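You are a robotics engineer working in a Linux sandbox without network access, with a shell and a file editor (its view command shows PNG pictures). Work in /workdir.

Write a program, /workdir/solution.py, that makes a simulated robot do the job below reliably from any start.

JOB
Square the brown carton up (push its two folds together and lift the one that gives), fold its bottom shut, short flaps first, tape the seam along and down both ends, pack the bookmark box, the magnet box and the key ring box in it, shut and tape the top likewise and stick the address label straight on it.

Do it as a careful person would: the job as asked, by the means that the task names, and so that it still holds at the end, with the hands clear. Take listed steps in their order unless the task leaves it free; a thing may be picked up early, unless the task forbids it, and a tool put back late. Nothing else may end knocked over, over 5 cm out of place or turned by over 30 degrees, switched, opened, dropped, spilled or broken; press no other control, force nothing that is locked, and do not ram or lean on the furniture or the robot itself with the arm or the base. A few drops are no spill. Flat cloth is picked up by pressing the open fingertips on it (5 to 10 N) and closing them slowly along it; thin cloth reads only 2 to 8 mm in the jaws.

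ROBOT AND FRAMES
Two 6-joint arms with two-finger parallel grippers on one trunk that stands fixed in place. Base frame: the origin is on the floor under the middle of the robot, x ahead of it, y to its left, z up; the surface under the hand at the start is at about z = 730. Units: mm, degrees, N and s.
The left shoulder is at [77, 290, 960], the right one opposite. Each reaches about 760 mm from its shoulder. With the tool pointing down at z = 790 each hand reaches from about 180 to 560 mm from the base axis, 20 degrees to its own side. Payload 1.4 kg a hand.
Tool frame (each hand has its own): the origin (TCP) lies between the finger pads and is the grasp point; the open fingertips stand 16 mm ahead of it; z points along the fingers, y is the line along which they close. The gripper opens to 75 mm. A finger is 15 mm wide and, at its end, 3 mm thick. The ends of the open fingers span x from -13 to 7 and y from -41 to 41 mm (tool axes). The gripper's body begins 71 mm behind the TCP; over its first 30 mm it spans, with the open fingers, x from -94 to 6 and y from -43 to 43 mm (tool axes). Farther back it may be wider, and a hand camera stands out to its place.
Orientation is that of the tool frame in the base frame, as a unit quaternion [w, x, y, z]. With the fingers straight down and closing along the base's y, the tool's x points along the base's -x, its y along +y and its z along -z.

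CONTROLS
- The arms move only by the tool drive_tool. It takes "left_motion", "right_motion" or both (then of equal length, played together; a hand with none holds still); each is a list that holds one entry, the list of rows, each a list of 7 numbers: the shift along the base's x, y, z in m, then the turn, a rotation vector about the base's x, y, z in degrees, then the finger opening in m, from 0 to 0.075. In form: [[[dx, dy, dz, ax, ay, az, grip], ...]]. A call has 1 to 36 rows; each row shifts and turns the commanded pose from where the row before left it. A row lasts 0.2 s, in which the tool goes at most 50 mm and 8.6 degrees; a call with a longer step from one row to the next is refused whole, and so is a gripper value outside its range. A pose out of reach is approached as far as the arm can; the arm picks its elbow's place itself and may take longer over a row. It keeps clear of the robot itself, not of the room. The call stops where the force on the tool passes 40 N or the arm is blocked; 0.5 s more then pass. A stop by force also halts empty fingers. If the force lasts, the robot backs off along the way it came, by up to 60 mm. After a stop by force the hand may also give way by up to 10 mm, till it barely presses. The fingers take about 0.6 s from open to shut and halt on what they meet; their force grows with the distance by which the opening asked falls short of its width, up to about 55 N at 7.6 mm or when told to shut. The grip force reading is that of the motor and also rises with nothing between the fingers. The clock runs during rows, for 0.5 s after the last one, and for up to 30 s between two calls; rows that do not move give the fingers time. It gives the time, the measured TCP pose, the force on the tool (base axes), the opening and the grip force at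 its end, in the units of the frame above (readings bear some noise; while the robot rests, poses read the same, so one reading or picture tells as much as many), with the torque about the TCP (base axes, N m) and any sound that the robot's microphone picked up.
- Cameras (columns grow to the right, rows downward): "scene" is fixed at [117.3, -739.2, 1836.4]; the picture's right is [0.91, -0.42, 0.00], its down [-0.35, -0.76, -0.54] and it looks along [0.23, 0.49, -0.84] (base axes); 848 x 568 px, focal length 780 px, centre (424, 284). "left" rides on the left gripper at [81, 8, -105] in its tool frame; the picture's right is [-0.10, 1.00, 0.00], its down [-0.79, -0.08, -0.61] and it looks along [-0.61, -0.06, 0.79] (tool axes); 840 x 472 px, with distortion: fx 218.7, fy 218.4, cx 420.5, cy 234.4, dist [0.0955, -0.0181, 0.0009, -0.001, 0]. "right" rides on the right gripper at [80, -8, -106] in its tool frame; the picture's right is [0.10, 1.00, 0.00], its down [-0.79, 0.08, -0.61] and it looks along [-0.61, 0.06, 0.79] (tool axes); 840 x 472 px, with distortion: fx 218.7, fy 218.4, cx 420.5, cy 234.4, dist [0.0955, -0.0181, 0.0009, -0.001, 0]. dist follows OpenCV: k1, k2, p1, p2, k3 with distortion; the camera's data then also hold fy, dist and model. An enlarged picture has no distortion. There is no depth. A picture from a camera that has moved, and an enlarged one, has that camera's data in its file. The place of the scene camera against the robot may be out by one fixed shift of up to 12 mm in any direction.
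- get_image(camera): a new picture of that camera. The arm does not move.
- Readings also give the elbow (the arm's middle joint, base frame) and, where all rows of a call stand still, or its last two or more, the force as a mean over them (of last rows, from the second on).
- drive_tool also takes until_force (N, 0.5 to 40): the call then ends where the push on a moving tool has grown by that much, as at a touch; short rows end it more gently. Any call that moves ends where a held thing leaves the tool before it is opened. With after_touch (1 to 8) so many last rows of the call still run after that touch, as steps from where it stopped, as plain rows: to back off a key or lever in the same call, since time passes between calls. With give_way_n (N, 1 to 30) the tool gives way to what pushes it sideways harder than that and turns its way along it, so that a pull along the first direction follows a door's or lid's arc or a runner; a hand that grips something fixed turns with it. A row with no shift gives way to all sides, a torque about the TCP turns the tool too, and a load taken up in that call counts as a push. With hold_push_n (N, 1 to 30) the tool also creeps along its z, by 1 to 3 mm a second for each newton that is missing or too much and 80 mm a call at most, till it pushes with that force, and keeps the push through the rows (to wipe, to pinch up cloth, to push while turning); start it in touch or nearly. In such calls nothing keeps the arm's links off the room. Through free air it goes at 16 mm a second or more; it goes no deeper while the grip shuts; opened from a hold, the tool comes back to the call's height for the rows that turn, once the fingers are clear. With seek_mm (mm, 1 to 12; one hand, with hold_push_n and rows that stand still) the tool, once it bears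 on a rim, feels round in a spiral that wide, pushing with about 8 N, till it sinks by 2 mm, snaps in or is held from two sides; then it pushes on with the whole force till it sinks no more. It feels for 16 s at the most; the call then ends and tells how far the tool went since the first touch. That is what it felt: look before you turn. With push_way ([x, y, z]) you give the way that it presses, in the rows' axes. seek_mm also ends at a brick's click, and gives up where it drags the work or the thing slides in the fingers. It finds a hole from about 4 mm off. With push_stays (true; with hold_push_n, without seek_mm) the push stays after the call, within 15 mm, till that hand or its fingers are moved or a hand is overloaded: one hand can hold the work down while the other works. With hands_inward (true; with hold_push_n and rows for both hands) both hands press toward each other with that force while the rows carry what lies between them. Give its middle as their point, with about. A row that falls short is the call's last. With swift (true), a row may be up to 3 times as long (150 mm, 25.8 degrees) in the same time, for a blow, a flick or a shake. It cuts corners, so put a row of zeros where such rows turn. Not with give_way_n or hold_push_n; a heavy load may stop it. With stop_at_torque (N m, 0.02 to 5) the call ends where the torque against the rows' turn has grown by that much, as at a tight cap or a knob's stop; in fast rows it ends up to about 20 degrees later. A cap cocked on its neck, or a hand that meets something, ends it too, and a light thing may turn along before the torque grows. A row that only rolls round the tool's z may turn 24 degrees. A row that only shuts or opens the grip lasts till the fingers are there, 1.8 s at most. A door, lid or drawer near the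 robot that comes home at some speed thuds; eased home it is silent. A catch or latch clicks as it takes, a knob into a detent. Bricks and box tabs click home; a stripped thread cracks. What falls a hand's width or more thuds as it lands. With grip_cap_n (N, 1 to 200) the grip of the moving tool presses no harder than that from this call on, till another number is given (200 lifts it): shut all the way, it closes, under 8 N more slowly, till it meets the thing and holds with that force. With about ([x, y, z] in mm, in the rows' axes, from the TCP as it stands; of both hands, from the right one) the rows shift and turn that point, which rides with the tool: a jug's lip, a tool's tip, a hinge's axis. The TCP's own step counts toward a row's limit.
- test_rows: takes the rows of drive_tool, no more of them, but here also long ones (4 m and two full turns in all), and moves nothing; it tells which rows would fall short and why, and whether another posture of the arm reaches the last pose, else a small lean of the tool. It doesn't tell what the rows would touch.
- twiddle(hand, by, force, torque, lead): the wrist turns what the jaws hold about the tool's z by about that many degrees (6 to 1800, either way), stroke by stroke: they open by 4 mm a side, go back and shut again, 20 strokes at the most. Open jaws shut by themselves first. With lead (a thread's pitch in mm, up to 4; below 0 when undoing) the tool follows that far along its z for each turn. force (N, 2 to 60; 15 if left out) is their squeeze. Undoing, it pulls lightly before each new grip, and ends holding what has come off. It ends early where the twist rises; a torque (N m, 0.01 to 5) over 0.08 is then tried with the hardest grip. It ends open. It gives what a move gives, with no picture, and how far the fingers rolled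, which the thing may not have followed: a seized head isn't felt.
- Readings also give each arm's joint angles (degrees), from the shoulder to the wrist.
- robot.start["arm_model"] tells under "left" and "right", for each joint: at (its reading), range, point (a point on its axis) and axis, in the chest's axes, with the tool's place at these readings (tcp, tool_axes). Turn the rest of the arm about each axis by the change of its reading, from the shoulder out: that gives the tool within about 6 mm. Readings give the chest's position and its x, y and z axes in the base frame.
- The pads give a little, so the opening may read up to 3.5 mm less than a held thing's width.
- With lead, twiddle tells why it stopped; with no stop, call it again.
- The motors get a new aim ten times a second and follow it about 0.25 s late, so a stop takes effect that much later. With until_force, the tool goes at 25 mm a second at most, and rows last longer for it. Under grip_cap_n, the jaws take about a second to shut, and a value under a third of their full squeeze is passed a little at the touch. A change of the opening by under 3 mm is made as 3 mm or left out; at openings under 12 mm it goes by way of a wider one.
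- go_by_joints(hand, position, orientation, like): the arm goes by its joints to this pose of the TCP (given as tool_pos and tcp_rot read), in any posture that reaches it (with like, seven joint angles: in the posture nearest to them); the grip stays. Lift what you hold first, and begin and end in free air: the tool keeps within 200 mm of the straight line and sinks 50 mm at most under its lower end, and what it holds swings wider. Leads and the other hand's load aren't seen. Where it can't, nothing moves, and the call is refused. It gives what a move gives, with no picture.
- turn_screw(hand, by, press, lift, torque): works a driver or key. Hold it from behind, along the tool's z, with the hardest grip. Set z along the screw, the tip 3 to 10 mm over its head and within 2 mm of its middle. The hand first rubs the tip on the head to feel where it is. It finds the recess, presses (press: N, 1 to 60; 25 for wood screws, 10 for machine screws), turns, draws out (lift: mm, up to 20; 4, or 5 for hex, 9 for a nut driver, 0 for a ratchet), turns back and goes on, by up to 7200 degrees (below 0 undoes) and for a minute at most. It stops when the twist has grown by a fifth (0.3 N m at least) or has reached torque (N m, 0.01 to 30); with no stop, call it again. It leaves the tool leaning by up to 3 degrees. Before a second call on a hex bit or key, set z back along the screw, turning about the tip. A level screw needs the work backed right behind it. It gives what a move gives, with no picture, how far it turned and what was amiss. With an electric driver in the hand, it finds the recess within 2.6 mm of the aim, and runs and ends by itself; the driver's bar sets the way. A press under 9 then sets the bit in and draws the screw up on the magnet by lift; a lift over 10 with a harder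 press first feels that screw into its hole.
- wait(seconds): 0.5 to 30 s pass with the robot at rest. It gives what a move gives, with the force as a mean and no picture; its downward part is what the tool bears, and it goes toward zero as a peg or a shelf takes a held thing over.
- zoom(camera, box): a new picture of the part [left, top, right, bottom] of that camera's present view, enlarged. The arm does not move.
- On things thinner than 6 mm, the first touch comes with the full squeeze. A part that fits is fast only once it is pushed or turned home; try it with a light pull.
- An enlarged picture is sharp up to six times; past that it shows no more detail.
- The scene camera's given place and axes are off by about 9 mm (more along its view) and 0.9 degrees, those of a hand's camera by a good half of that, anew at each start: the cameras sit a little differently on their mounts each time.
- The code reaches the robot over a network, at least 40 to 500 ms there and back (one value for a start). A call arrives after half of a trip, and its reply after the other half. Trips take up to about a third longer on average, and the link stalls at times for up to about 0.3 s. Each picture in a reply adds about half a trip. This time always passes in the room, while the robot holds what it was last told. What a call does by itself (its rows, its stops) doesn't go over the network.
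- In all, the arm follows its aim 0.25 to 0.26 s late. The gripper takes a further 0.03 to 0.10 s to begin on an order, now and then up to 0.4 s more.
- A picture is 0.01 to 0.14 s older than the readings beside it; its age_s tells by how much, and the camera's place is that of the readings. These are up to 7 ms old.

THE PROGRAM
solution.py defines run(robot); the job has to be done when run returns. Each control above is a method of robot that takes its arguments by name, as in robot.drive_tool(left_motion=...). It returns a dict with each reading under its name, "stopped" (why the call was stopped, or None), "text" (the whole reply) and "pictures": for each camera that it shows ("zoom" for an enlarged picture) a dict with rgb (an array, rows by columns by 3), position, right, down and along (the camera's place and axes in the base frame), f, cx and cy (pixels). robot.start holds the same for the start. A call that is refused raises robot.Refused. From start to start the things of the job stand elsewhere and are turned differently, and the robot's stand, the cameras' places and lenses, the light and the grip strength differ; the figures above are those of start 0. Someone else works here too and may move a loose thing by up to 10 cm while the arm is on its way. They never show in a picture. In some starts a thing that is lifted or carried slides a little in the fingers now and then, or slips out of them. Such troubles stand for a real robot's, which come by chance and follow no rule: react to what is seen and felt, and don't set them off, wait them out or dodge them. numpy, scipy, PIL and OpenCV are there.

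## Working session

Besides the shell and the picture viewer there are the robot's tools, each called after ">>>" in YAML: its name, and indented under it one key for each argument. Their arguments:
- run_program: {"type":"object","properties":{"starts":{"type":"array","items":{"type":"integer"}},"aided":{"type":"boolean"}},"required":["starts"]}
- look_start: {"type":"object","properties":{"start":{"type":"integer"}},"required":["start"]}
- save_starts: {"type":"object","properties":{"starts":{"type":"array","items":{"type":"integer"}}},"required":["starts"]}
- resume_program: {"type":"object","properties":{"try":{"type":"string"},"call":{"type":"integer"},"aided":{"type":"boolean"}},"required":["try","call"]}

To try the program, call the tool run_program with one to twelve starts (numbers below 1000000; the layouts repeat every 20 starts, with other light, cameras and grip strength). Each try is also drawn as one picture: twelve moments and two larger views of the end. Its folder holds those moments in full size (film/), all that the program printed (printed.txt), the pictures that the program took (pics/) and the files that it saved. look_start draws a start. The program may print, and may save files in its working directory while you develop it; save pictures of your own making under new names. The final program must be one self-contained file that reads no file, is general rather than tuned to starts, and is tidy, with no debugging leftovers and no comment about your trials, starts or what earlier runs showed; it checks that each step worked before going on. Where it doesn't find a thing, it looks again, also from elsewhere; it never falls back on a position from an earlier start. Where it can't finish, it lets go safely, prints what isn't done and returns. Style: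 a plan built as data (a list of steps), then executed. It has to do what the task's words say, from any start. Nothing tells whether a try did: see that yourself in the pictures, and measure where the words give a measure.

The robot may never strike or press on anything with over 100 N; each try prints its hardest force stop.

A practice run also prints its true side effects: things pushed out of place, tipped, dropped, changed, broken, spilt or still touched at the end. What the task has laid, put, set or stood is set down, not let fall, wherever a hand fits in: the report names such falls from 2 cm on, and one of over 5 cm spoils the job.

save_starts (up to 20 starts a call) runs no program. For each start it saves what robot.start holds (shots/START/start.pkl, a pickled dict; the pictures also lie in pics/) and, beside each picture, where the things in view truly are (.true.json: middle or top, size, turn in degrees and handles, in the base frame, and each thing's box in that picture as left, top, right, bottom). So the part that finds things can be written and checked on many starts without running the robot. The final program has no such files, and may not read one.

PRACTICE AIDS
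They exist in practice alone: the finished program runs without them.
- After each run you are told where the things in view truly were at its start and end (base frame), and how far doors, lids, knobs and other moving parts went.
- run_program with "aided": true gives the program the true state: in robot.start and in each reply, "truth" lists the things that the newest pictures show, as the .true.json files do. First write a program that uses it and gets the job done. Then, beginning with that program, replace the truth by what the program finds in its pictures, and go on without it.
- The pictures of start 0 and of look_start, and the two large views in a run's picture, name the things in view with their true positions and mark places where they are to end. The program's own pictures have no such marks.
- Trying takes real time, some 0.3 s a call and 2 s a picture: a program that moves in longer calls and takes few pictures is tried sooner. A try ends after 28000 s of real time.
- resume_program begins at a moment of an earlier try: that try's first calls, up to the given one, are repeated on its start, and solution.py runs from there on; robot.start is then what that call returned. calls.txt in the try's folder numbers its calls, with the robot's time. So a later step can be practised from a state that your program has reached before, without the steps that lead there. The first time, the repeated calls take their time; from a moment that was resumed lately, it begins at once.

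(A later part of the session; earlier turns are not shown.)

```bash
cd /workdir; cat fin/h_open.py fin/i_fold.py
```

```text
# ---------------------------------------------------------------- opening the flat carton and standing it up

LOOSE_SHEAR = 8.5  # from here on, pushing the folds together opens the carton
OPEN_SHEAR = 62  # about where a squared carton comes to rest
DRAG_FORCE = 8


def carton_ease(job, moments, places, floor):
    """The margin of some work on the carton, which meanwhile takes up these places."""
    least = job.rig.ease(moments, [CARTON], floor)
    for place in places:
        if least > floor:
            least = min(least, job.space(place, CARTON, overhang=25))
    return least


def between(a, b, count):
    """Places on the way from one place of a thing to another, which is the last."""
    return [b.placed(a.centre + (b.centre - a.centre) * share, a.yaw + wrap(b.yaw - a.yaw) * share)
            for share in np.arange(1, count + 1) / count]


def swung(shear):
    """How far the lying carton's right fold has come from where it lay flat."""
    c, s = cos_sin(shear)
    return vec(0, 160 * (1 - c), 160 * s)


def best_tilt(job, moments, floor=-math.inf, tilts=(0, 12, 24, 36), enough=20):
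    """How far a hand is best tilted forward for some moments on the carton, and the margin."""
    return best(tilts, lambda tilt, low: job.rig.ease(moments(tilt), [CARTON], max(low, floor)), enough)


def layer_hold(carton, tilt):
    """The fingertips before the open end, from where they go in to hold the lower layer down."""
    turn = rz(carton.yaw)
    return tip_at(carton.left_fold() + turn @ (-144, -125, 0), turn @ ry(-tilt) @ leaning(-90))


def hold_moments(carton, tilt):
    return [{LEFT: layer_hold(carton, tilt).moved(rz(carton.yaw) @ shift)} for shift in ((0, 0, 5), (0, 0, 50), (20, 0, 8))]


def hold_tilt(job, carton, floor=-math.inf):
    tilt, margin = best_tilt(job, partial(hold_moments, carton), floor, (27, 21, 15, 9), 6)
    return tilt, min(margin, tilt - 5)


def fold_stop(carton, tilt):
    turn = rz(carton.yaw)
    return tip_at(carton.left_fold() + turn @ (-0.4 * tilt, 10, 0), turn @ rx(-30) @ leaning(0, tilt))


def stop_moments(carton, tilt):
    return [{LEFT: fold_stop(carton, tilt).moved(shift)} for shift in ((0, 0, 0), (0, 25, 15), (0, 0, 70))]


def fold_push(carton, tilt, shear, shift=(0, 0, 0), press=0.0):
    """The right fold between the fingertips: the upper one lies on top, the lower one pushes."""
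    c, s = cos_sin(max(shear, 50))
    place = vec(0, -382 + 20 + 16.7 * c / s, 6) + swung(shear) + shift
    turn = rz(carton.yaw)
    return tip_at(carton.left_fold() + turn @ place, turn @ rx(40) @ leaning(0, tilt), 26.0, TIP + (0, 13, 0)).pushing(-press * UP)


def fold_lift(carton, tilt):
    """The same hand just beside the flat carton, from where it hooks the right fold."""
    return fold_push(carton, tilt, FLAT_SHEAR, (-25, -14, 0))


def lift_moments(carton, tilt):
    return [{RIGHT: fold_lift(carton, tilt).moved(shift)} for shift in ((0, 0, 4), (0, -12, 60), (0, 50, 95))]


def push_moments(carton, tilt):
    return [{RIGHT: fold_push(carton, tilt, shear, shift)} for shear, shift in ((10, (0, -30, 5)), (122, (0, 0, 0)), (OPEN_SHEAR, (0, -30, 60)))]


def opening_ease(job, carton, stand, floor):
    """The margin for opening the carton where it lies, and for raising it from there to where it is to stand."""
    tips = [layer_hold(carton, 0).point, fold_stop(carton, 0).point]
    least = min(-2 * job.things["table"].overhang(tips) - 10, job.space(carton, CARTON))
    if least > floor:
        least = min(least, hold_tilt(job, carton, floor)[1])
    for moments in (lift_moments, stop_moments, push_moments):
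        if least > floor:
            least = min(least, best_tilt(job, partial(moments, carton), floor)[1])
    if least > floor:
        ways = raisings(carton.sheared(OPEN_SHEAR), stand, few=True)
        least = min(least, best(ways, lambda way, low: raising_ease(job, way, max(low, floor)), least)[1])
    return least


def drag_tip(carton, hand, depth, tilt, inward):
    point = (carton.at(depth, 80 * SIDE[hand], 52.7) if carton.upright
             else at_height(carton.at(0, 115 * SIDE[hand], depth), TABLE_Z + 7))
    return tip_at(point, leaning(-inward * SIDE[hand], tilt))


def drag(job, target):
    """Slides the flat or the shut carton over the table under two fingertips."""
    rig = job.rig

    def score(hand, touch, floor):
        moments = [{hand: drag_tip(place, hand, *touch).up(up)} for place in (job.carton, target) for up in (5, 50)]
        return rig.ease(moments, [CARTON], floor)

    def tips(place, up=0):
        return {hand: drag_tip(place, hand, *touches[hand]).up(up) for hand in HANDS}

    options = nearest_first(both_ways(45, 2), (15, 0, 30, 40, -12), (10, 45, 80))
    touches = {hand: choose(options, partial(score, hand), "slide the carton", enough=15) for hand in HANDS}
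    job.approach(CARTON, tips(job.carton, 50))
    rig.move(tips(job.carton, 30))
    rig.settle(*HANDS)
    level = {hand: rig.feel_down(hand, 45, 5).point[2] for hand in HANDS}

    def pressed(place):
        return {hand: aim.up(level[hand] - aim.point[2]).pushing(-DRAG_FORCE * UP) for hand, aim in tips(place).items()}

    rig.move(*map(pressed, [job.carton, *(slide_way(job, target) or [target])]), speed=10)
    for _ in range(2):
        for hand in HANDS:
            rig[hand].correct(0.9, UP)
        rig.move(pressed(target))
    for hand in HANDS:
        rig[hand].trim = np.zeros(6)
    job.carton = target if target.upright else target.sheared(FLAT_SHEAR)
    rig.move(tips(target), tips(target, 50))
    if not job.glance(CARTON, HANDS, spans={"x": 21, "y": 21}):
        job.find(CARTON, RIGHT)


def slide_way(job, target):
    """Places on a free way for the carton, or None."""
    tight = min(6, *(job.space(place, CARTON, overhang=90) - 2 for place in (job.carton, target)))
    for back in (0, 25, 50):
        middle = between(job.carton, target, 2)[0].varied("x", -back)
        way = between(job.carton, middle, 3) + between(middle, target, 3)
        if all(job.space(place, CARTON, overhang=90) > tight for place in way):
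            return way
    return None


def lay_ready(job):
    """Slides the flat carton to where both hands can open it, unless it lies there."""
    stand = next(standing_places(job, OPEN_SHEAR))

    def score(place, floor):
        least = opening_ease(job, place, stand, max(floor, -5))
        return least if least <= max(floor, -5) or slide_way(job, place) else -5

    for _ in range(3):
        margin = opening_ease(job, job.carton, stand, -5)
        if margin > (3 if job.carton.shear < LOOSE_SHEAR else -2):
            return
        spots = nearest_first(both_ways(8, 10), both_ways(20, 5), both_ways(4, 3))
        target = choose((job.carton.placed(vec(420 + x, -170 + y, 0), yaw) for x, y, yaw in spots), score,
                        "open the carton", enough=18, least=-2)
        if margin > max(-2, opening_ease(job, target, stand, -5) - 4):
            return
        drag(job, target)


def prise(job):
    """Loosens the flat carton's creases by lifting its right fold a little."""
    rig = job.rig
    tilts = hold_tilt(job, job.carton)[0], best_tilt(job, partial(lift_moments, job.carton))[0]

    def above(height):
        return {LEFT: layer_hold(job.carton, tilts[0]).up(height), RIGHT: fold_lift(job.carton, tilts[1]).up(height)}

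    job.approach(CARTON, above(50), ["shear"])
    turn = rz(job.carton.yaw)
    rig.move(above(15))
    rig.settle(*HANDS)
    holder = rig.feel_down(LEFT, 30)
    rig.move({LEFT: holder.up(6)})
    rig.settle(LEFT)
    lifter = rig.feel_down(RIGHT, 30).up(3)
    rig.move({RIGHT: lifter}, *({LEFT: holder.moved(turn @ shift)} for shift in ((22, 0, 6), (24, 0, 0))), speed=4, loose=True)
    rig.move({LEFT: holder.moved(turn @ (24, 0, 2)).pushing(-14 * UP)}, speed=4)
    for reach in (24, 31, 38):
        rig.move({RIGHT: lifter.moved(turn @ (0, reach, 0))}, speed=3, loose=True)
        lag = (rig[RIGHT].aim.point - rig[RIGHT].here().point) @ turn[:, 1]
        if lag > 5:
            break
    lifter = lifter.moved(turn @ (0, reach - lag, 0))
    rig.move(*({RIGHT: lifter.moved(turn @ (swung(shear) + (-3, 10, 0)))} for shear in range(0, 36, 5)), speed=6, loose=True)
    rig.move(*({RIGHT: lifter.moved(turn @ (swung(shear) + (-3, 5, 0)))} for shear in range(30, 9, -5)), speed=8, loose=True)
    rig.move(*({RIGHT: lifter.moved(turn @ shift)} for shift in ((0, -12, 15), (0, -32, 22), (0, -38, 60))), speed=8, loose=True)
    rig.move(*({LEFT: holder.moved(turn @ shift)} for shift in ((22, 0, 7), (-5, 0, 7), (0, 0, 50))), speed=8)
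    job.carton = job.carton.sheared(9)
    if not job.glance(CARTON, HANDS, spans={"shear": 6}):
        job.find(CARTON, RIGHT, spans={"shear": 6})


def push_folds(job):
    """Pushes the two folds together, lifting the right one, and bends the carton past square."""
    rig = job.rig
    stop_tilt, tilt = (best_tilt(job, partial(moments, job.carton))[0] for moments in (stop_moments, push_moments))
    job.approach(CARTON, {LEFT: fold_stop(job.carton, stop_tilt).up(70),
                          RIGHT: fold_push(job.carton, tilt, job.carton.shear, (0, -30, 60))}, ["shear"])
    carton, first = job.carton, max(job.carton.shear, 5)
    beside = fold_push(carton, tilt, first, (0, -30, 5))
    rig.move({LEFT: fold_stop(carton, stop_tilt).up(15), RIGHT: beside.up(15)}, {RIGHT: beside})
    rig.settle(*HANDS)
    stop = rig.feel_down(LEFT, 30)
    rig.move({LEFT: stop.pushing(-3 * UP)})
    if not rig.move({RIGHT: beside.moved(rz(carton.yaw) @ (0, 58, 0))}, speed=5, touch=6):
        raise Trouble("the carton's folds are not caught between the hands")
    carton = carton.placed(carton.centre + rz(carton.yaw) @ (0, (rig[RIGHT].aim.tcp - beside.tcp) @ rz(carton.yaw)[:, 1] - 38, 0), carton.yaw)
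    fold, way = partial(fold_push, carton, tilt), []
    for shear in np.linspace(first, 88, 7):
        way.append({RIGHT: fold(shear, (0, np.interp(shear, (10, 30, 88), (13, 14, 5)), np.interp(shear, (10, 30), (4, 2))))})
        rig.move(way[-1], speed=8, loose=True)
        if norm(rig[RIGHT].here().point - rig[RIGHT].aim.point) > 30:
            rig.move(*way[::-1], {RIGHT: beside}, speed=12, loose=True)
            raise Trouble("the carton's folds do not give")
    unloaded = rig[RIGHT].read("contact_force")[2]
    rig.move({RIGHT: fold(88, (0, 5, 0), 11)}, speed=5, loose=True)
    if rig[RIGHT].read("contact_force")[2] > unloaded + 5:
        rig.move({LEFT: stop.moved((0, 12, 5))}, speed=4)
        rig.move({LEFT: stop.moved((0, 25, 15))}, {LEFT: stop.moved((0, 25, 100))}, {LEFT: stop.moved((-20, 120, 170))})
        for shear, press in ((100, 10), (111, 8), (122, 6), (105, 8), (88, 9), (75, 8)):
            rig.move({RIGHT: fold(shear, (0, 5, 0), press)}, speed=8, loose=True)
    rig.move({RIGHT: fold(OPEN_SHEAR, (0, 0, 0), 4)}, {RIGHT: fold(OPEN_SHEAR - 6, (0, -16, 10))}, speed=8, loose=True)
    rig.move({RIGHT: fold(OPEN_SHEAR, (0, -30, 60)), LEFT: rig[LEFT].aim.up(40)}, loose=True)
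    job.carton = carton.sheared(OPEN_SHEAR)


def square_up(job):
    if job.carton.shear < 40:
        for _ in range(4):
            lay_ready(job)
            if job.carton.shear >= LOOSE_SHEAR:
                break
            prise(job)
        push_folds(job)
    job.find(CARTON, LEFT, ["shear"], {"shear": 30, "x": 28, "y": 42, "yaw": 12})
    if job.carton.shear < 40:
        raise Trouble("the carton has not opened")


# -- raising it by its upper flap

RAISING = ((0, 0, 0), (10, 0, 2), (20, 0, 5), (30, 0, 10), (45, 0, 22), (60, 0.2, 30), (75, 0.6, 30), (90, 1, 20))


def standing_places(job, shear):
    """Free places for the carton to be raised to, from where both hands can take it."""
    upright = Carton(vec(0, 0, 0), np.eye(3), shear).resting()
    for x, y in nearest_first(both_ways(20, 5), both_ways(30, 3)):
        place = upright.placed(vec(380 + x, -90 + y, 0), 35)
        if carton_ease(job, [over_shorts(place), short_pinch(place)], [place], 15) > 15:
            yield place
    raise Trouble("there is no room to stand the carton")


def raising(carton, stand, along, skew, dip, side):
    """The places of a carton that is raised onto its far end, each with the aim of the hand on its upper flap."""
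    start = carton.on_flap("far", 0, 48, along)
    pin = (start - carton.centre) @ carton.rotation
    end, way = stand.at(*pin), []
    for tilt, share, lift in RAISING:
        turn = rz(carton.yaw + wrap(stand.yaw - carton.yaw, -60 * (side < 0)) * share)
        place = replace(carton, rotation=turn @ ry(tilt - 90)).resting()
        point = at_height(start + (end - start) * tilt / 90, place.at(*pin)[2] + lift)
        way.append((replace(place, centre=point - place.rotation @ pin),
                    Aim(point, turn @ ry(max(tilt, dip)) @ sideways(skew, 0, side), 0.0)))
    return way


def raisings(carton, stand, few=False):
    pinches = itertools.product(*(((20, 35), (30, 60), (-30, -60)) if few else ((20, 28, 35, 45), (30, 60, 0), (-45, -30, -65, -15))))
    return (raising(carton, stand, along, skew, dip, 1) for dip, along, skew in pinches)


def before_flap(aim):
    return aim.back(65).up(10).gripping(62.0)


def off_flap(place, aim):
    turn = rz(place.yaw)
    return Aim(aim.tcp + 37 * UP, turn @ ry(-15) @ turn.T @ aim.rotation, 40.0)


def raising_ease(job, way, floor, hand=LEFT):
    (lying, first), last = way[0], way[-1]
    moments = [{hand: before_flap(first)}, {hand: first.gripping(50.0), "at": lying}, {hand: off_flap(*last)}]
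    return carton_ease(job, moments + [{hand: aim} for _, aim in way[1:]], [place for place, _ in way[3::2]], floor)


def raise_carton(job, hand, ways):
    """Stands the lying carton on its far end; ways gives the options for a carton."""
    rig = job.rig

    def chosen():
        return choose(ways(job.carton), lambda way, floor: raising_ease(job, way, floor, hand), "stand the carton up", enough=14)

    job.park(OTHER[hand])
    job.approach(CARTON, {hand: before_flap(chosen()[0][1])}, ["shear", "far"])
    places, aims = zip(*chosen())
    rig.move({hand: aims[0].back(55).gripping(62.0)})
    rig.settle(hand)
    rig.move({hand: aims[0].gripping(62.0)}, {hand: aims[0].gripping(45.0)}, speed=15)
    rig.grip([hand], 0.0, 7)
    rig.move(*({hand: aim} for aim in aims[1:4]), speed=9)
    rig.move(*({hand: aim} for aim in aims[4:]), speed=15, grip_cap_n=30)
    rig.move({hand: aims[-1].up(-18)}, speed=4)
    job.carton = places[-1].resting()
    rig.grip([hand], 40.0)
    rig.move({hand: off_flap(places[-1], aims[-1])}, loose=True)


def stand_up(job):
    """Stands the carton on its top flaps, so that its bottom is up."""
    if not job.carton.upright:
        stands = list(itertools.islice(standing_places(job, job.carton.shear), 4))
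        raise_carton(job, LEFT, lambda carton: (way for stand in stands for way in raisings(carton, stand)))
    job.find(CARTON, RIGHT, SIDES, {"x": 21, "y": 21, "yaw": 12, "shear": 12})


# ---------------------------------------------------------------- folding the flaps

SHEAR_PEAK, SHORT_PEAK = 152, 137  # card springs back: so far are the walls and the short flaps bent


def short_pinch(carton, lift=0.0, grip=0.0):
    """Both hands on the short flaps of the upright carton."""
    return {hand: Aim(carton.on_flap(hand, 0, 58, 10 * SIDE[hand]) + lift * UP, leaning(carton.yaw + carton.shear - 90, 30), grip)
            for hand in HANDS}


def over_shorts(carton):
    return {hand: replace(aim.back(50), rotation=ry(-8) @ aim.rotation) for hand, aim in short_pinch(carton, 15, 75.0).items()}


def short_push(carton, angle, lift, up=0):
    """The fingertips of both hands on the outside of the short flaps; they lie low at first, so as not to slide."""
    squaring, tilt = np.interp(angle, (0, 22), (-3, 4)) * (carton.under < 45), np.interp(angle, (15, 60), (55, 30))
    return {hand: tip_at(carton.on_flap(hand, angle, 60, -4 * SIDE[hand] - squaring, lift) + up * UP,
                         rz(carton.yaw) @ ry(-12) @ leaning(-90 * SIDE[hand], tilt), 40.0) for hand in HANDS}


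def bent(carton, shear):
    """The carton at another shear, turned so that both hands have an easy reach."""
    return replace(carton, shear=shear).placed(carton.centre, carton.yaw - 0.6 * (shear - 90))


def folding_ease(job, carton, floor):
    moments = [over_shorts(carton), short_pinch(carton), short_push(carton, 0, 40, 45), short_push(carton, 0, 40), short_push(carton, SHORT_PEAK, 3)]
    if carton.under < 45:
        moments.append(short_pinch(bent(carton, SHEAR_PEAK), 8))
    return carton_ease(job, moments, [carton], floor)


def folding_place(job):
    square = replace(job.carton, shear=90.0)
    spots = nearest_first(both_ways(20, 3), both_ways(25, 3), both_ways(8, 1))
    return choose((square.placed(vec(380 + x, -80 + y, 0), yaw) for x, y, yaw in spots),
                  lambda place, floor: folding_ease(job, place, floor), "fold the short flaps", enough=20)


def carry(job, target, peak=None):
    """Takes the upright carton to the target by its short flaps, on the way bending it to a peak shear."""
    rig = job.rig
    job.approach(CARTON, over_shorts(job.carton), ["shear", *SIDES])
    rig.settle(*HANDS)
    rig.move(short_pinch(job.carton, 0, 75.0), speed=15)
    rig.grip(HANDS, 0.0)
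    way = [job.carton, *between(job.carton, target, 2)]
    if peak:
        way += [bent(target, shear) for shear in (90 + (peak - 90) * share for share in (0.5, 1, 0.5))] + [target]
    rig.move(*(short_pinch(place, 8) for place in way), speed=15)
    rig.move(short_pinch(target), speed=5)
    job.carton = target
    rig.grip(HANDS, 70.0)
    rig.move(over_shorts(target), loose=True)
    if not job.glance(CARTON, HANDS, SIDES, {"shear": 18}):
        job.find(CARTON, LEFT, SIDES, {"shear": 30})


def set_square(job):
    """Sets the upright carton before the robot, bending it until it stays square."""
    peak = SHEAR_PEAK
    for _ in range(3):
        carry(job, folding_place(job), peak)
        if abs(job.carton.shear - 90) < 5:
            return
        peak = SHEAR_PEAK if job.carton.shear < 90 else 165 - job.carton.shear
    raise Trouble("the carton does not stay square")


def fold_shorts(job):
    """Folds both short flaps in, so far that they stay nearly flat."""
    rig = job.rig
    if abs(job.carton.shear - 90) > 8:
        set_square(job)
    job.approach(CARTON, short_push(job.carton, 0, 40, 45), ["shear", *SIDES])
    carton = job.carton
    rig.settle(*HANDS)
    rig.move(short_push(carton, 0, 40), short_push(carton, 0, 20))
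    rig.move(*(short_push(carton, angle, 3) for angle in (10, 22, 35)), speed=8, loose=True)
    job.carton = carton.folded(left=35, right=35)
    if not job.glance(CARTON, HANDS, ["shear", *SIDES]) or abs(job.carton.shear - 90) > 12:
        rig.move(short_push(carton, 0, 40), short_push(carton, 0, 40, 45), loose=True)
        job.carton = carton
        raise Trouble("the carton gives way instead of its flaps")
    rig.move(*(short_push(carton, angle, 3) for angle in np.linspace(45, SHORT_PEAK, 9)), speed=8, loose=True)
    rig.move(short_push(carton, 90, 5), short_push(carton, 70, 5), short_push(carton, 70, 5, 75), speed=10, loose=True)
    job.carton = carton.folded(left=72, right=72)
    if not job.glance(CARTON, HANDS, ["shear", *SIDES]):
        job.find(CARTON, LEFT, ["shear", "far", "near"], {"left": 72, "right": 72})
    if min(map(job.carton.flap, HANDS)) < 55:
        raise Trouble("the short flaps have not stayed in")


def long_pinch(carton, side, angle, grip=0.0):
    """The left hand on the left end of a long flap; on the far one it lies low, to pass beside the near one."""
    sign, tilt = (1, 76 if carton.under < 45 else 70) if side == "far" else (-1, 58)
    return Aim(carton.on_flap(side, angle, 58, 88 * sign), carton.rotation @ ry(-sign * angle) @ leaning(-90, tilt), grip)


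def far_peak(carton):
    """How far the left hand can take the far flap."""
    return 66 if carton.under < 45 else 60


def shorts_hold(carton, up=0):
    """The open right hand with a fingertip on each short flap."""
    return tip_at(carton.at(-35 - 0.15 * max(0, up - 40), 0, 42 + up), carton.rotation @ leaning(0, 15 + max(0, up - 40) / 9), 75.0)


def far_press(carton, angle, lift):
    return tip_at(carton.on_flap("far", angle, 47, -45, lift), carton.rotation @ ry(-18) @ leaning(-90))


def near_press(carton, angle, lift, force=0.0):
    """The left hand with one fingertip on the near flap; when that is flat, the other is on the far flap."""
    c, s = cos_sin(angle)
    aim = tip_at(carton.on_flap("near", angle, 66, -72, lift) + 22 * carton.rotation[:, 0], carton.rotation @ leaning(-90, 40), 40.0)
    return aim.pushing(carton.rotation @ (force * c, 0, -force * s))


def long_moments(carton):
    peak = far_peak(carton)
    pinches = [long_pinch(carton, side, angle, 30.0).back(back) for side, angle, back in
               (("far", 0, 0), ("far", peak, 0), ("far", peak, 55), ("near", 0, 70), ("near", 68, 0), ("near", 38, 55))]
    others = [shorts_hold(carton, 125), shorts_hold(carton), far_press(carton, peak, 5).up(70), far_press(carton, 90, 2)]
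    return [{LEFT: aim} for aim in pinches + [near_press(carton, 36, 20).up(45)]] + [{RIGHT: aim} for aim in others]


def pinch_long(job, side, leeway=18):
    rig = job.rig
    job.approach(CARTON, {LEFT: long_pinch(job.carton, side, job.carton.flap(side), 50.0).back(70)}, SIDES, leeway)
    aim = long_pinch(job.carton, side, job.carton.flap(side), 50.0)
    rig.move({LEFT: aim.back(55)})
    rig.settle(LEFT)
    rig.move({LEFT: aim}, speed=15)
    rig.grip([LEFT], 0.0)
    if rig[LEFT].gap() < 1.5:
        raise Trouble(f"the {side} flap is not between the fingers")


def bend_long(job, carton, side, *angles):
    least = job.carton.flap(side)
    job.rig.move(*({LEFT: long_pinch(carton, side, max(angle, least))} for angle in angles), turn=5)
    job.carton = job.carton.folded(**{side: angles[-1]})


def leave_long(job, opening):
    job.rig.grip([LEFT], opening)
    job.rig.move({LEFT: job.rig[LEFT].aim.back(55)}, loose=True)


def draw_by_far_flap(job, place):
    job.park(RIGHT)
    pinch_long(job, "far")
    way = between(job.carton, place, 5)
    job.rig.move(*({LEFT: long_pinch(stage, "far", job.carton.flap("far"))} for stage in way), speed=12, turn=4)
    job.carton = job.carton.placed(place.centre, place.yaw)


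def bend_far(job, place):
    """Draws the carton to its place and bends the far flap over the short ones, until the right hand can take it over."""
    rig, peak = job.rig, far_peak(place)
    draw_by_far_flap(job, place)
    rig.travel({RIGHT: shorts_hold(job.carton, 125)})
    if rig[LEFT].gap() < 1.5:
        raise Trouble("the far flap has slipped from the fingers")
    job.glance(CARTON, HANDS, ["shear", "left", "right"])
    carton = job.carton
    rig.move({RIGHT: shorts_hold(carton, 40)})
    rig.settle(RIGHT)
    rig.move({RIGHT: shorts_hold(carton)}, speed=10)
    bend_long(job, place, "far", 10, 20, 30, 42)
    rig.move({RIGHT: shorts_hold(carton, 115)}, {LEFT: long_pinch(place, "far", 54)},
             {LEFT: long_pinch(place, "far", peak), RIGHT: far_press(carton, peak, 5).up(70)},
             {RIGHT: far_press(carton, peak, 5).up(10)}, loose=True)
    rig.move({RIGHT: far_press(carton, peak, -2)}, speed=5, loose=True)
    leave_long(job, 26.0)
    job.carton = carton.folded(far=peak, left=88, right=88)


def catch_far(job):
    """Brings the right hand onto a far flap that has been bent before."""
    if taping_ease(job, job.carton, 2) <= 2:
        draw_by_far_flap(job, taping_place(job))
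        leave_long(job, 30.0)
    job.park(LEFT)
    job.approach(CARTON, {RIGHT: far_press(job.carton, job.carton.flap("far"), 5).up(60)}, ["far", "near"])
    job.rig.settle(RIGHT)
    job.rig.move({RIGHT: far_press(job.carton, job.carton.flap("far"), 5).up(10)})


def press_far(job):
    rig, carton = job.rig, job.carton
    rig.move(*({RIGHT: far_press(carton, angle, 0)} for angle in np.linspace(carton.flap("far"), 90, 4)[1:3]),
             {RIGHT: far_press(carton, 90, 2).pushing(-11 * UP)}, speed=8)
    job.carton = carton.folded(far=90, left=90, right=90)
    if rig[RIGHT].here().point[2] > carton.at(0, 0, 62)[2]:
        raise Trouble("the far flap does not go down")


def bend_near(job):
    pinch_long(job, "near", leeway=35)
    bend_long(job, job.carton, "near", 10, 20, 30, 42, 54, 68, 54, 38)
    leave_long(job, 34.0)
    job.carton = job.carton.folded(near=30)


def press_near(job):
    """Presses the near flap down. The left hand takes over both long flaps."""
    rig = job.rig
    first = max(36, job.carton.flap("near"))
    job.approach(CARTON, {LEFT: near_press(job.carton, first, 20).up(45)}, ["near"], leeway=35)
    carton = job.carton
    rig.move({LEFT: near_press(carton, first, 20).up(15)})
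    rig.settle(LEFT)
    way = [near_press(carton, angle, 2, np.interp(angle, (36, 90), (0, 6))) for angle in np.linspace(first, 90, 5)]
    rig.move(*({LEFT: aim} for aim in way), speed=8, loose=True)
    for force in (9, 12):
        rig[LEFT].correct(0.9, UP)
        rig.move({LEFT: near_press(carton, 90, 4, force)}, speed=4, loose=True)
    job.carton = carton.folded(near=90)
    across, _, height = (rig[LEFT].here().point - rig[LEFT].aim.point) @ carton.rotation
    if abs(across) > 12 or height > 8:
        raise Trouble("the near flap does not go down")
    rig.move({RIGHT: rig[RIGHT].aim.up(3)}, {RIGHT: rig[RIGHT].aim.up(70)}, speed=12)


def fold_longs(job):
    """Folds both long flaps down where the carton can be taped, and keeps the left hand on them."""
    if job.carton.flap("far") > 40:
        catch_far(job)
    else:
        bend_far(job, taping_place(job))
    press_far(job)
    if job.carton.flap("near") < 25:
        bend_near(job)
    press_near(job)
    job.rig.travel({RIGHT: shorts_hold(job.carton, 125).moved(job.carton.rotation @ (-20, -120, 0))})
    if not job.glance(CARTON, HANDS, ["shear", "far", "near"]) or min(job.carton.flap("far"), job.carton.flap("near")) < 78:
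        raise Trouble("the long flaps are not held down")
    job.holding = True
```

```bash
cd /workdir; cat fin/d_things.py fin/f_job.py
```

```text
# ---------------------------------------------------------------- the things

def loop(*corners):
    return list(zip(corners, corners[1:] + corners[:1]))


def rectangle(x, y, half_x, half_y, z):
    return loop(*(vec(x + i * half_x, y + j * half_y, z) for i, j in ((1, 1), (1, -1), (-1, -1), (-1, 1))))


def circle(x, y, radius, z, parts=16):
    return loop(*(vec(x, y, z) + radius * rz(360 * k / parts)[:, 0] for k in range(parts)))


def cuboid(x, y, half_x, half_y, low, high):
    foot, top = rectangle(x, y, half_x, half_y, low), rectangle(x, y, half_x, half_y, high)
    return top + foot + [(a[0], b[0]) for a, b in zip(foot, top)]


@dataclass(frozen=True)
class Thing:
    """Something with a pose, edges to be seen and blocks to be kept clear of."""
    centre: np.ndarray
    rotation: np.ndarray
    spacing, weight, balance = 12, 0.0, (0, 0, 0)

    @property
    def yaw(self):
        return wrap(heading(self.rotation[:, 1]) - 90)

    def at(self, x, y, z):
        return self.centre + self.rotation @ (x, y, z)

    def placed(self, spot, yaw):
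        return replace(self, centre=at_height(spot, self.centre[2]), rotation=rz(yaw - self.yaw) @ self.rotation)

    def seen_from(self, aim):
        """The thing in the frame of a tool."""
        return replace(self, centre=(self.centre - aim.tcp) @ aim.rotation, rotation=aim.rotation.T @ self.rotation)

    def carried(self, aim):
        """A thing given in the frame of a tool, in the base frame."""
        return replace(self, centre=aim.tcp + aim.rotation @ self.centre, rotation=aim.rotation @ self.rotation)

    def aim_for(self, target, grip=0.0):
        """For a thing given in the frame of a tool: the aim that brings it to the target's pose."""
        rotation = target.rotation @ self.rotation.T
        return Aim(target.centre - rotation @ self.centre, rotation, grip)

    @cached_property
    def outline(self):
        """Points along all of its edges."""
        points = [np.linspace(a, b, 2 + int(norm(b - a) / 30)) for a, b in self.edges()]
        return np.vstack(points) @ self.rotation.T + self.centre

    @cached_property
    def bulk(self):
        return np.column_stack([self.outline, np.full(len(self.outline), 3)])

    def varied(self, name, amount):
            return replace(self, centre=self.centre + amount * np.eye(3)["xyz".index(name)])
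        if name == "yaw":
            return replace(self, rotation=rz(amount) @ self.rotation)
        return replace(self, rotation=self.rotation @ {"roll": rx, "pitch": ry, "turn": rz}[name](amount))

    def parts(self):
        return []

    def blocks(self):
        return [Block(self.at(*part.centre), self.rotation @ part.rotation, part.half) for part in self.parts()]

    def screens(self):
        """The blocks that hide what lies behind them."""
        return self.blocks()

    def edges(self):
        return []

    def sharp(self):
        """Which of the edges can be seen as such."""
        return np.ones(len(self.edges()), bool)


@dataclass(frozen=True)
class Unknown(Thing):
    """The space in which anything may stand before the robot has looked."""

    def parts(self):
        return [spanning((100, -900, 600), (1000, 330, 815)), spanning((-400, 330, 600), (1000, 1200, 880)),
                block(vec(490, -220, TABLE_Z) + ry(30) @ (60, 0, 150), ry(30), (60, 330, 160))]


@dataclass(frozen=True)
class Table(Thing):
    """Its origin is the near left corner of its top, beside which a higher desk ends. What is farther off gets a wide berth."""
    spacing = 30
    width = 1010

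    def parts(self):
        return [spanning((0, -self.width, -40), (900, 0, 0)), spanning((-500, 10, -100), (200, 700, 30)),
                spanning((-500, 230, -100), (900, 900, 130)),
                spanning((-300, -self.width - 600, -100), (900, -self.width - 90, 130))]

    def screens(self):
        return []

    def edges(self):
        return [(vec(0, 0, 0), vec(520, 0, 0)), (vec(0, 0, 0), vec(0, -self.width, 0))]

    def desk(self):
        return self.blocks()[1]

    def level(self, point):
        """The height of the top under a point."""
        x, y, _ = (point - self.centre) @ self.rotation
        return TABLE_Z + 30 * (x < 200 and y > 10)

    def overhang(self, points):
        """How far the outermost of the points lies beyond the near edge or a side edge."""
        local = (np.asarray(points) - self.centre) @ self.rotation
        return max(-local[:, 0].min(), local[:, 1].max(), -self.width - local[:, 1].min())


@dataclass(frozen=True)
class Plate(Thing):
    """The front of the plate on which the arms stand."""
    spacing = 20

    def edges(self):
        return [(vec(PLATE_FRONT, -380, z), vec(PLATE_FRONT, 380, z)) for z in PLATE_Z]


@dataclass(frozen=True)
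class Leaflet(Thing):
    """Its origin is the middle of its lower edge."""
    spacing = 25

    def parts(self):
        return [block(ry(30) @ (5, 0, 153), ry(30), (5, 212, 155)), block(ry(30) @ (50, 0, 60), ry(30), (50, 212, 62)),
                spanning((0, -210, -20), (195, 210, 1)), spanning((60, -210, 0), (195, 210, 90))]

    def edges(self):
        return [(ry(30) @ (0, *a), ry(30) @ (0, *b)) for a, b in loop((210, 3), (210, 303), (-210, 303), (-210, 3))]


@dataclass(frozen=True)
class Label(Thing):
    def edges(self):
        return rectangle(0, 0, *LABEL_HALF, 0)


@dataclass(frozen=True)
class Feeder(Label):
    """The label feeder. Its origin is the middle of the label, which sticks out toward -x."""

    def parts(self):
        return [spanning((-30, -60, -75), (84, 60, -3)), spanning((-57, -38, -3), (-30, 38, 0))]


@dataclass(frozen=True)
class Box(Thing):
    size: tuple = ()
    weight = 0.7

    @property
    def floor(self):
        return self.centre[2] - self.size[2] / 2

    def laid(self, table, spot, yaw):
        return Box(at_height(spot, table.level(spot) + self.size[2] / 2), rz(yaw), self.size)

    def parts(self):
        return [block((0, 0, 0), np.eye(3), vec(*self.size) / 2)]

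    def edges(self):
        length, width, height = vec(*self.size) / 2
        return cuboid(0, 0, length, width, -height, height)


@dataclass(frozen=True)
class Gun(Thing):
    """The tape gun as it lies on its side, with x toward its nose."""
    spacing, weight, balance = 9, 4.6, (20, -10, 0)

    @cached_property
    def bulk(self):
        return np.column_stack([GUN_BALLS[:, :3] @ self.rotation.T + self.centre, GUN_BALLS[:, 3]])

    def parts(self):
        roll = [block(GUN_HUB, rz(turn), (52, 22, 29)) for turn in (0, 45, 90, 135)]
        return roll + [block((-88.5, -17, 0), np.eye(3), (64.5, 11, 19)), block((118, -36, 0), rz(-35), (44, 16, 29))]

    def screens(self):
        return self.blocks()[4:5]

    def edges(self):
        return (circle(*GUN_HUB[:2], 37, 25) + circle(*GUN_HUB[:2], 53, 24)
                + cuboid(-88.5, -17, 64, 10, -17, 17) + circle(*GUN_ROLLER[:2], 11.5, 25, 6))


LABEL_HALF = (57, 38)
GUN_HUB, GUN_ROLLER = vec(41, 9.5, 0), vec(142, -51, 0)
GUN_BALLS = np.array([[*(GUN_HUB + 27 * rz(turn)[:, 0] + z * UP), 28] for turn in range(0, 360, 60) for z in (-6, 6)]
                     + [[x, y, z, 15] for x, y in ((142, -51), (125, -32), (105, -20)) for z in (-15, 15)]
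                     + [[x, -17, 0, 18] for x in range(-135, -10, 25)])

FLAP = 80
FLAT_SHEAR = 3.0
SIDES = ("far", "left", "near", "right")


@dataclass(frozen=True)
class Carton(Thing):
    """The carton. Its z points to the end that is worked on, its y to the left along the seam.

    shear is the angle between its walls (90 when square). flaps holds how far the four flaps at
    that end are folded in, under the same for all those at the other end.
    """
    shear: float = 90.0
    flaps: tuple = (0.0, 0.0, 0.0, 0.0)
    under: float = 0.0
    spacing = 16

    @property
    def upright(self):
        return bool(self.rotation[2, 2] > 0.5)

    def flap(self, side):
        return self.flaps[SIDES.index(side)]

    def folded(self, **angles):
        return replace(self, flaps=tuple(angles.get(side, angle) for side, angle in zip(SIDES, self.flaps)))

    def sprung(self):
        """The same carton with nothing holding its flaps down."""
        far, near = (angle * (0.57 if angle > 60 else 1) for angle in (self.flap("far"), self.flap("near")))
        return self.folded(far=far, near=near, **{side: min(self.flap(side), 68 if far < 25 else 89) for side in HANDS})

    def varied(self, name, amount):
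        if name in SIDES:
            return self.folded(**{name: self.flap(name) + amount})
        if name == "shear":
            return replace(self, shear=self.shear + amount) if self.upright else self.sheared(self.shear + amount)
        return super().varied(name, amount).resting() if name == "pitch" else super().varied(name, amount)

    def resting(self):
        """The same carton, set down on the table."""
        lowest = (np.reshape(self.edges(), (-1, 3)) @ self.rotation[2]).min()
        return replace(self, centre=at_height(self.centre, TABLE_Z - lowest + 1.7 * (self.under > 45 or not self.upright)))

    def left_fold(self):
        """Of the lying carton: the middle of the fold on its left that lies on the table."""
        return at_height(self.at(0, 110 + 80 * cos_sin(self.shear)[0], 0), TABLE_Z)

    def sheared(self, shear):
        """The lying carton at another shear, with its lower wall where it is."""
        other = replace(self, shear=shear).resting()
        return replace(other, centre=other.centre + self.left_fold() - other.left_fold())

    def turned_about(self):
        """The same carton, seen with its left and right exchanged."""
        return replace(self, rotation=self.rotation @ rz(180), flaps=self.flaps[2:] + self.flaps[:2])

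    def wall(self, side):
        """A wall's middle, its outward normal, the way along it, its half length and half height."""
        c, s = cos_sin(self.shear)
        sign = 1 if side in ("far", "left") else -1
        if side in ("far", "near"):
            return sign * vec(80 * s + 1.7, -80 * c, 0), sign * vec(1, 0, 0), sign * vec(0, 1, 0), 110 + 1.7 * s, 51
        along = vec(-80 * s - 1.7, 80 * c, 0)
        return sign * vec(0, 110 + 1.7 * s, 0), sign * vec(c, s, 0), sign * unit(along), norm(along), 47

    def flap_frame(self, side, angle=None, end=1):
        """The middle of a flap's hinge, and axes: out of the flap, along the hinge, up the flap."""
        middle, out, along, _, height = self.wall(side)
        c, s = cos_sin((self.flap(side) if end > 0 else self.under) if angle is None else angle)
        up = c * end * UP - s * out
        return middle + end * height * UP, np.column_stack([np.cross(along, up), along, up])

    def on_flap(self, side, angle, reach, along=0.0, lift=0.0):
        """A point of a flap folded by that angle: from its hinge, to its left, and off its outer face."""
        hinge, frame = self.flap_frame(side, angle)
        return self.at(*(hinge + frame @ (lift, along, reach)))

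    def parts(self):
        parts = []
        for side in SIDES:
            middle, _, along, half, height = self.wall(side)
            parts.append(block(middle, np.column_stack([np.cross(along, UP), along, UP]), (1.7, half, height)))
            for end in (1, -1):
                hinge, frame = self.flap_frame(side, end=end)
                parts.append(block(hinge + frame[:, 2] * FLAP / 2, frame, (1.7, half - 3.5, FLAP / 2)))
        return parts

    def edges(self):
        edges = []
        for side in SIDES:
            middle, _, along, half, _ = self.wall(side)
            edges.append((middle + half * along - 47 * UP, middle + half * along + 47 * UP))
            for end in (1, -1):
                hinge, frame = self.flap_frame(side, end=end)
                edges += loop(*(hinge + frame @ (0, k * (half - 3.5), reach)
                                for k, reach in ((1, 0), (-1, 0), (-1, FLAP), (1, FLAP))))
        return edges

    def sharp(self):
        sharp = []
        for side, angle in zip(SIDES, self.flaps):
            sharp.append(self.shear > 25 or side in ("left", "right"))
            for bend in (angle, self.under):
                sharp += [bend > 25, True, bend < 88 or side in ("far", "near"), True]
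        return np.array(sharp)


# ---------------------------------------------------------------- the job's state, and looking at it

CARTON, GUN, FEEDER = "carton", "tape gun", "label feeder"
PARK = {hand: Aim(vec(200, 500 * SIDE[hand], 1040), leaning(50 * SIDE[hand], 20), 75.0) for hand in HANDS}
CLEAR_SIGHT = ry(-9)[:, 2]  # in the tool frame: the middle of what the camera sees past the fingers
GOOD_MATCH = 0.62
Load = namedtuple("Load", "name origin gap")
Load.__doc__ = "What a hand carries: its name, how it lay before, and how far it keeps the fingers apart."


def nearest_first(*offsets):
    """All combinations of the offsets, those from the start of each list first."""
    ranks = sorted(itertools.product(*(range(len(values)) for values in offsets)), key=norm)
    return [tuple(values[k] for values, k in zip(offsets, rank)) for rank in ranks]


def both_ways(step, count):
    return [0] + [sign * step * k for k in range(1, count + 1) for sign in (1, -1)]


def displacement(a, b):
    return float(np.linalg.norm(a.outline - replace(a, centre=b.centre, rotation=b.rotation).outline, axis=1).max())


def choose(options, score, what, enough=25, least=2):
    option, margin = best(options, score, enough)
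    if margin < least:
        raise Trouble(f"there is no room to {what}")
    return option


class Job:
    """What is known of the room, and the means to look at it."""

    def __init__(self, robot):
        self.rig = Rig(robot)
        self.things = self.rig.things
        self.things.update(unknown=Unknown(vec(0, 0, 0), np.eye(3)), table=Table(vec(100, 330, TABLE_Z), np.eye(3)))
        self.tints = self.gun_home = None
        self.last_seen = None  # the carton, as opposed to where it is taken to be
        self.loads, self.lost = {}, set()
        self.holding = False  # whether the left hand keeps the long flaps down

    @property
    def carton(self):
        return self.things[CARTON]

    @carton.setter
    def carton(self, carton):
        self.things[CARTON] = carton

    @contextmanager
    def supposing(self, name, thing):
        """For planning: the room with one thing elsewhere."""
        actual, self.things[name] = self.things[name], thing
        try:
            yield
        finally:
            self.things[name] = actual

    def space(self, thing, *without, overhang=15):
        """How far a thing would be from all others, and from hanging too far over the table's edge."""
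        foot = thing.outline[thing.outline[:, 2] < thing.outline[:, 2].min() + 12]
        return min(gaps(thing.outline, self.rig.solids("table", *without)).min(),
                   overhang + 20 - self.things["table"].overhang(foot))

    def park(self, *hands):
        away = {hand: PARK[hand] for hand in hands if norm(self.rig[hand].aim.tcp - PARK[hand].tcp) > 20}
        self.rig.travel(away)

    def take(self, hand, name, aim, gap):
        """Notes that the hand has shut on a thing, which lies in it as if the hand were at the aim."""
        self.loads[hand] = Load(name, self.things.pop(name), gap)
        self.rig[hand].cargo = self.loads[hand].origin.seen_from(aim)

    def leave(self, hand, place):
        """Notes that the hand's load now lies at that place."""
        self.things[self.loads.pop(hand).name], self.rig[hand].cargo = place, None

    def sight_load(self, hand, cameras, turns=("roll", "pitch", "turn")):
        """Measures how the load lies in the hand."""
        arm, name = self.rig[hand], self.loads[hand].name
        views, here = [View(self.rig, camera) for camera in cameras], arm.here()
        fit = refine(arm.cargo.carried(here), views, self.screens(name), ("x", "y", "z", *turns))
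        if fit.match < GOOD_MATCH:
            raise Trouble(f"the {name} can't be made out in the hand")
        arm.cargo = fit.thing.seen_from(here)

    def view_from(self, hand, eye, target):
        """Takes the camera to about the eye, with the target in plain sight."""
        arm, solids, other = self.rig[hand], self.rig.solids(), self.rig[OTHER[hand]].bulk()

        def aims():
            for *shift, roll in nearest_first((0, -50, 50, -100, -160), both_ways(65, 2), (0, -50, 50, 100), both_ways(30, 3)):
                rotation = axes(target - eye - shift, SHOULDER[hand] - eye - 150 * UP) @ rz(roll) @ ry(9)
                yield Aim(eye + shift - rotation @ arm.model.mount_at, rotation, 75.0 if arm.cargo is None else 0.0)

        def score(aim, floor):
            q, margin = arm.solve(aim)
            return 3 * margin if 3 * margin <= max(floor, 0) else min(3 * margin, self.rig.clearance(hand, q, 75, solids, other))

        self.rig.travel({hand: choose(aims(), score, f"look with the {hand} hand", least=8)})
        return View(self.rig, hand)

    def screens(self, name):
        """What may hide a thing from the cameras."""
        held = [self.rig[hand].cargo.carried(self.rig[hand].here()) for hand, load in self.loads.items() if load.name != name]
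        standing = [thing for other, thing in self.things.items() if other not in (name, "unknown", "table")]
        return ROBOT_BODY + [part for thing in standing + held for part in thing.blocks()]

    def search(self, name, views):
        """Looks for a thing in all that the views show, or widely round its last place."""
        others, last = self.screens(name), self.things.get(name)
        if name == CARTON:
            if last is None:
                return find_flat_carton(views, others)
            return find_carton([last] + [self.last_seen] * (self.last_seen.upright != last.upright), views, others)
        near = None if last is None else last.centre
        if name in BOXES:
            floors = [TABLE_Z] if last is None else [TABLE_Z, TABLE_Z + 30][:1 + int(self.things["table"].overhang([near]) > -100)]
            return max((find_box(name, views, self.tints, others, near, floor) for floor in floors), key=worth)
        return (find_gun if name == GUN else find_feeder)(views, self.tints, others, near)

    def accept(self, name, fit, doubt=0.0):
        """Notes a fit if it is good, and tells whether it was."""
        good = fit.match > GOOD_MATCH + doubt and fit.seen > 250
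        if good:
            thing = fit.thing
            if name in BOXES and name in self.things:
                thing = thing.placed(thing.centre, wrap(thing.yaw, self.things[name].yaw, 180))
            self.things[name] = thing
            self.last_seen = thing if name == CARTON else self.last_seen
        return good

    def busy(self, hand):
        return hand in self.loads or self.rig[hand].cargo is not None or any(self.rig[hand].aim.push)

    def find(self, name, hand, free=(), spans=None, afresh=False):
        """Goes and looks at a thing, from more and more places until it is found."""
        views = []
        if not self.busy(OTHER[hand]):
            self.park(OTHER[hand])
        for turn, out, height, doubt in ((0, 170, 300, 0.14), (-50, 200, 280, 0.08), (50, 200, 280, 0.04), (0, 60, 350, 0)):
            target = self.things[name].centre
            away = rz(turn) @ unit(at_height(SHOULDER[hand] - target, 0))
            views.append(self.view_from(hand, target + out * away + height * UP, target))
            close = not afresh and locate(self.things[name], views, self.screens(name), {**NEARBY, **(spans or {})}, free)
            if (close and self.accept(name, close, doubt)) or self.accept(name, self.search(name, views), doubt):
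                return
        raise Trouble(f"the {name} can't be found")

    def glance(self, name, hands, free=(), spans=None):
        """Looks at a thing from where the hands are. Tells whether it was seen near its last place."""
        views = [View(self.rig, hand) for hand in hands]
        return self.accept(name, locate(self.things[name], views, self.screens(name), {**NEARBY, **(spans or {})}, free), 0.02)

    def approach(self, name, goals, free=(), leeway=18):
        """Brings the hands up to a thing and makes sure that it still lies there."""
        goals = {hand: goals[hand] for hand in HANDS if hand in goals}
        before = self.things[name]
        try:
            self.rig.travel(goals)
        except Blocked:
            self.park(*goals)
            self.rig.travel(goals)
        if not self.glance(name, goals, free):
            self.find(name, next(iter(goals)), free)
            if displacement(before, self.things[name]) < leeway:
                self.rig.travel(goals)
        if displacement(before, self.things[name]) >= leeway:
            raise Moved(f"the {name} has moved")


CALIBRATION_JOINTS = {
    LEFT: ((43, 43, 50, 55, 123, 38), (29, 35, 70, 34, 52, -52), (19, 31, 102, -16, 20, -9),
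           (50, 19, 155, -75, 110, 84), (39, 35, 62, 70, 82, -76), (-57, 13, 134, 72, 27, 3),
           (20, 39, 60, 75, 67, 58), (94, 1, 152, -72, 158, -85), (15, -73, 146, 35, 65, 62)),
    RIGHT: ((36, 42, 71, 76, 156, 94), (-35, 14, 153, -53, 30, 42), (-21, 35, 83, 66, 47, 43),
            (36, 39, 75, 78, 122, -21), (-18, 7, 115, 14, 38, -100), (32, 4, 155, -73, 121, 33),
            (57, 6, 151, -42, 158, -110), (37, 48, 45, 58, 111, 38), (32, -54, 165, -9, 123, 44))}
# Eyes and targets: a first round over the table, and a second for what that missed.
SURVEYS = ({LEFT: (((290, 230, 1090), (340, 170, 730)), ((420, 120, 1100), (580, 80, 760)), ((300, 60, 1090), (330, -30, 730))),
            RIGHT: (((300, -200, 1100), (360, -170, 730)), ((420, -300, 1100), (560, -250, 740)),
                    ((380, -500, 1090), (520, -560, 750)), ((260, -480, 1090), (300, -570, 730)))},
           {LEFT: (((260, 60, 1060), (220, 90, 730)), ((400, 280, 1080), (560, 120, 760)), ((380, -20, 1100), (480, -60, 730))),
            RIGHT: (((260, -330, 1080), (260, -280, 730)), ((380, -120, 1100), (500, -40, 730)), ((330, -640, 1060), (440, -620, 750)))})


def look_round(job, sights, hand):
    views = [job.view_from(hand, vec(*eye), vec(*target)) for eye, target in sights[hand]]
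    job.park(hand)
    return views


def survey(job):
    """Calibrates the arms on the table and the leaflet, and finds all things of the job."""
    rig, views, overview = job.rig, [], []
    job.park(*HANDS)
    for hand in HANDS:
        for joints in CALIBRATION_JOINTS[hand]:
            rig.travel({hand: Aim(*forward(hand, vec(*joints)), 75.0)})
            views.append(View(rig, hand))
        overview += look_round(job, SURVEYS[0], hand)
    views += overview
    leaflet = find_leaflet(views[::2], calibrate(rig, views))
    if leaflet.match < GOOD_MATCH:
        raise Trouble("the leaflet can't be made out")
    job.things["leaflet"], job.tints = leaflet.thing, table_tints(views)
    missing = [FEEDER, *BOXES, GUN, CARTON]
    for sights in (*SURVEYS[1:], None):
        missing = [name for name in missing if not job.accept(name, job.search(name, overview))]
        if missing and sights is None:
            raise Trouble(f"the {' and the '.join(missing)} can't be found")
        if missing:
            overview += [view for hand in HANDS for view in look_round(job, sights, hand)]
    table = find_table(views, job.screens("table"))
    if table.match < GOOD_MATCH:
        raise Trouble("the table's edges can't be made out")
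    plate = locate(Plate(vec(0, 0, 0), np.eye(3)), views, [], {"x": 21}, ["z"])
    shift = vec(-plate.thing.centre[0] * (plate.match > GOOD_MATCH), 0, 0)
    job.things["table"] = level(rig, table.thing, views, shift)
    for name in ("leaflet", FEEDER, *BOXES, GUN, CARTON):
        thing = job.things[name].varied("x", shift[0])
        job.things[name] = refine(thing, views, job.screens(name), ("x", "y", "yaw"), (4, 3, 2, 2)).thing
    del job.things["unknown"]
```

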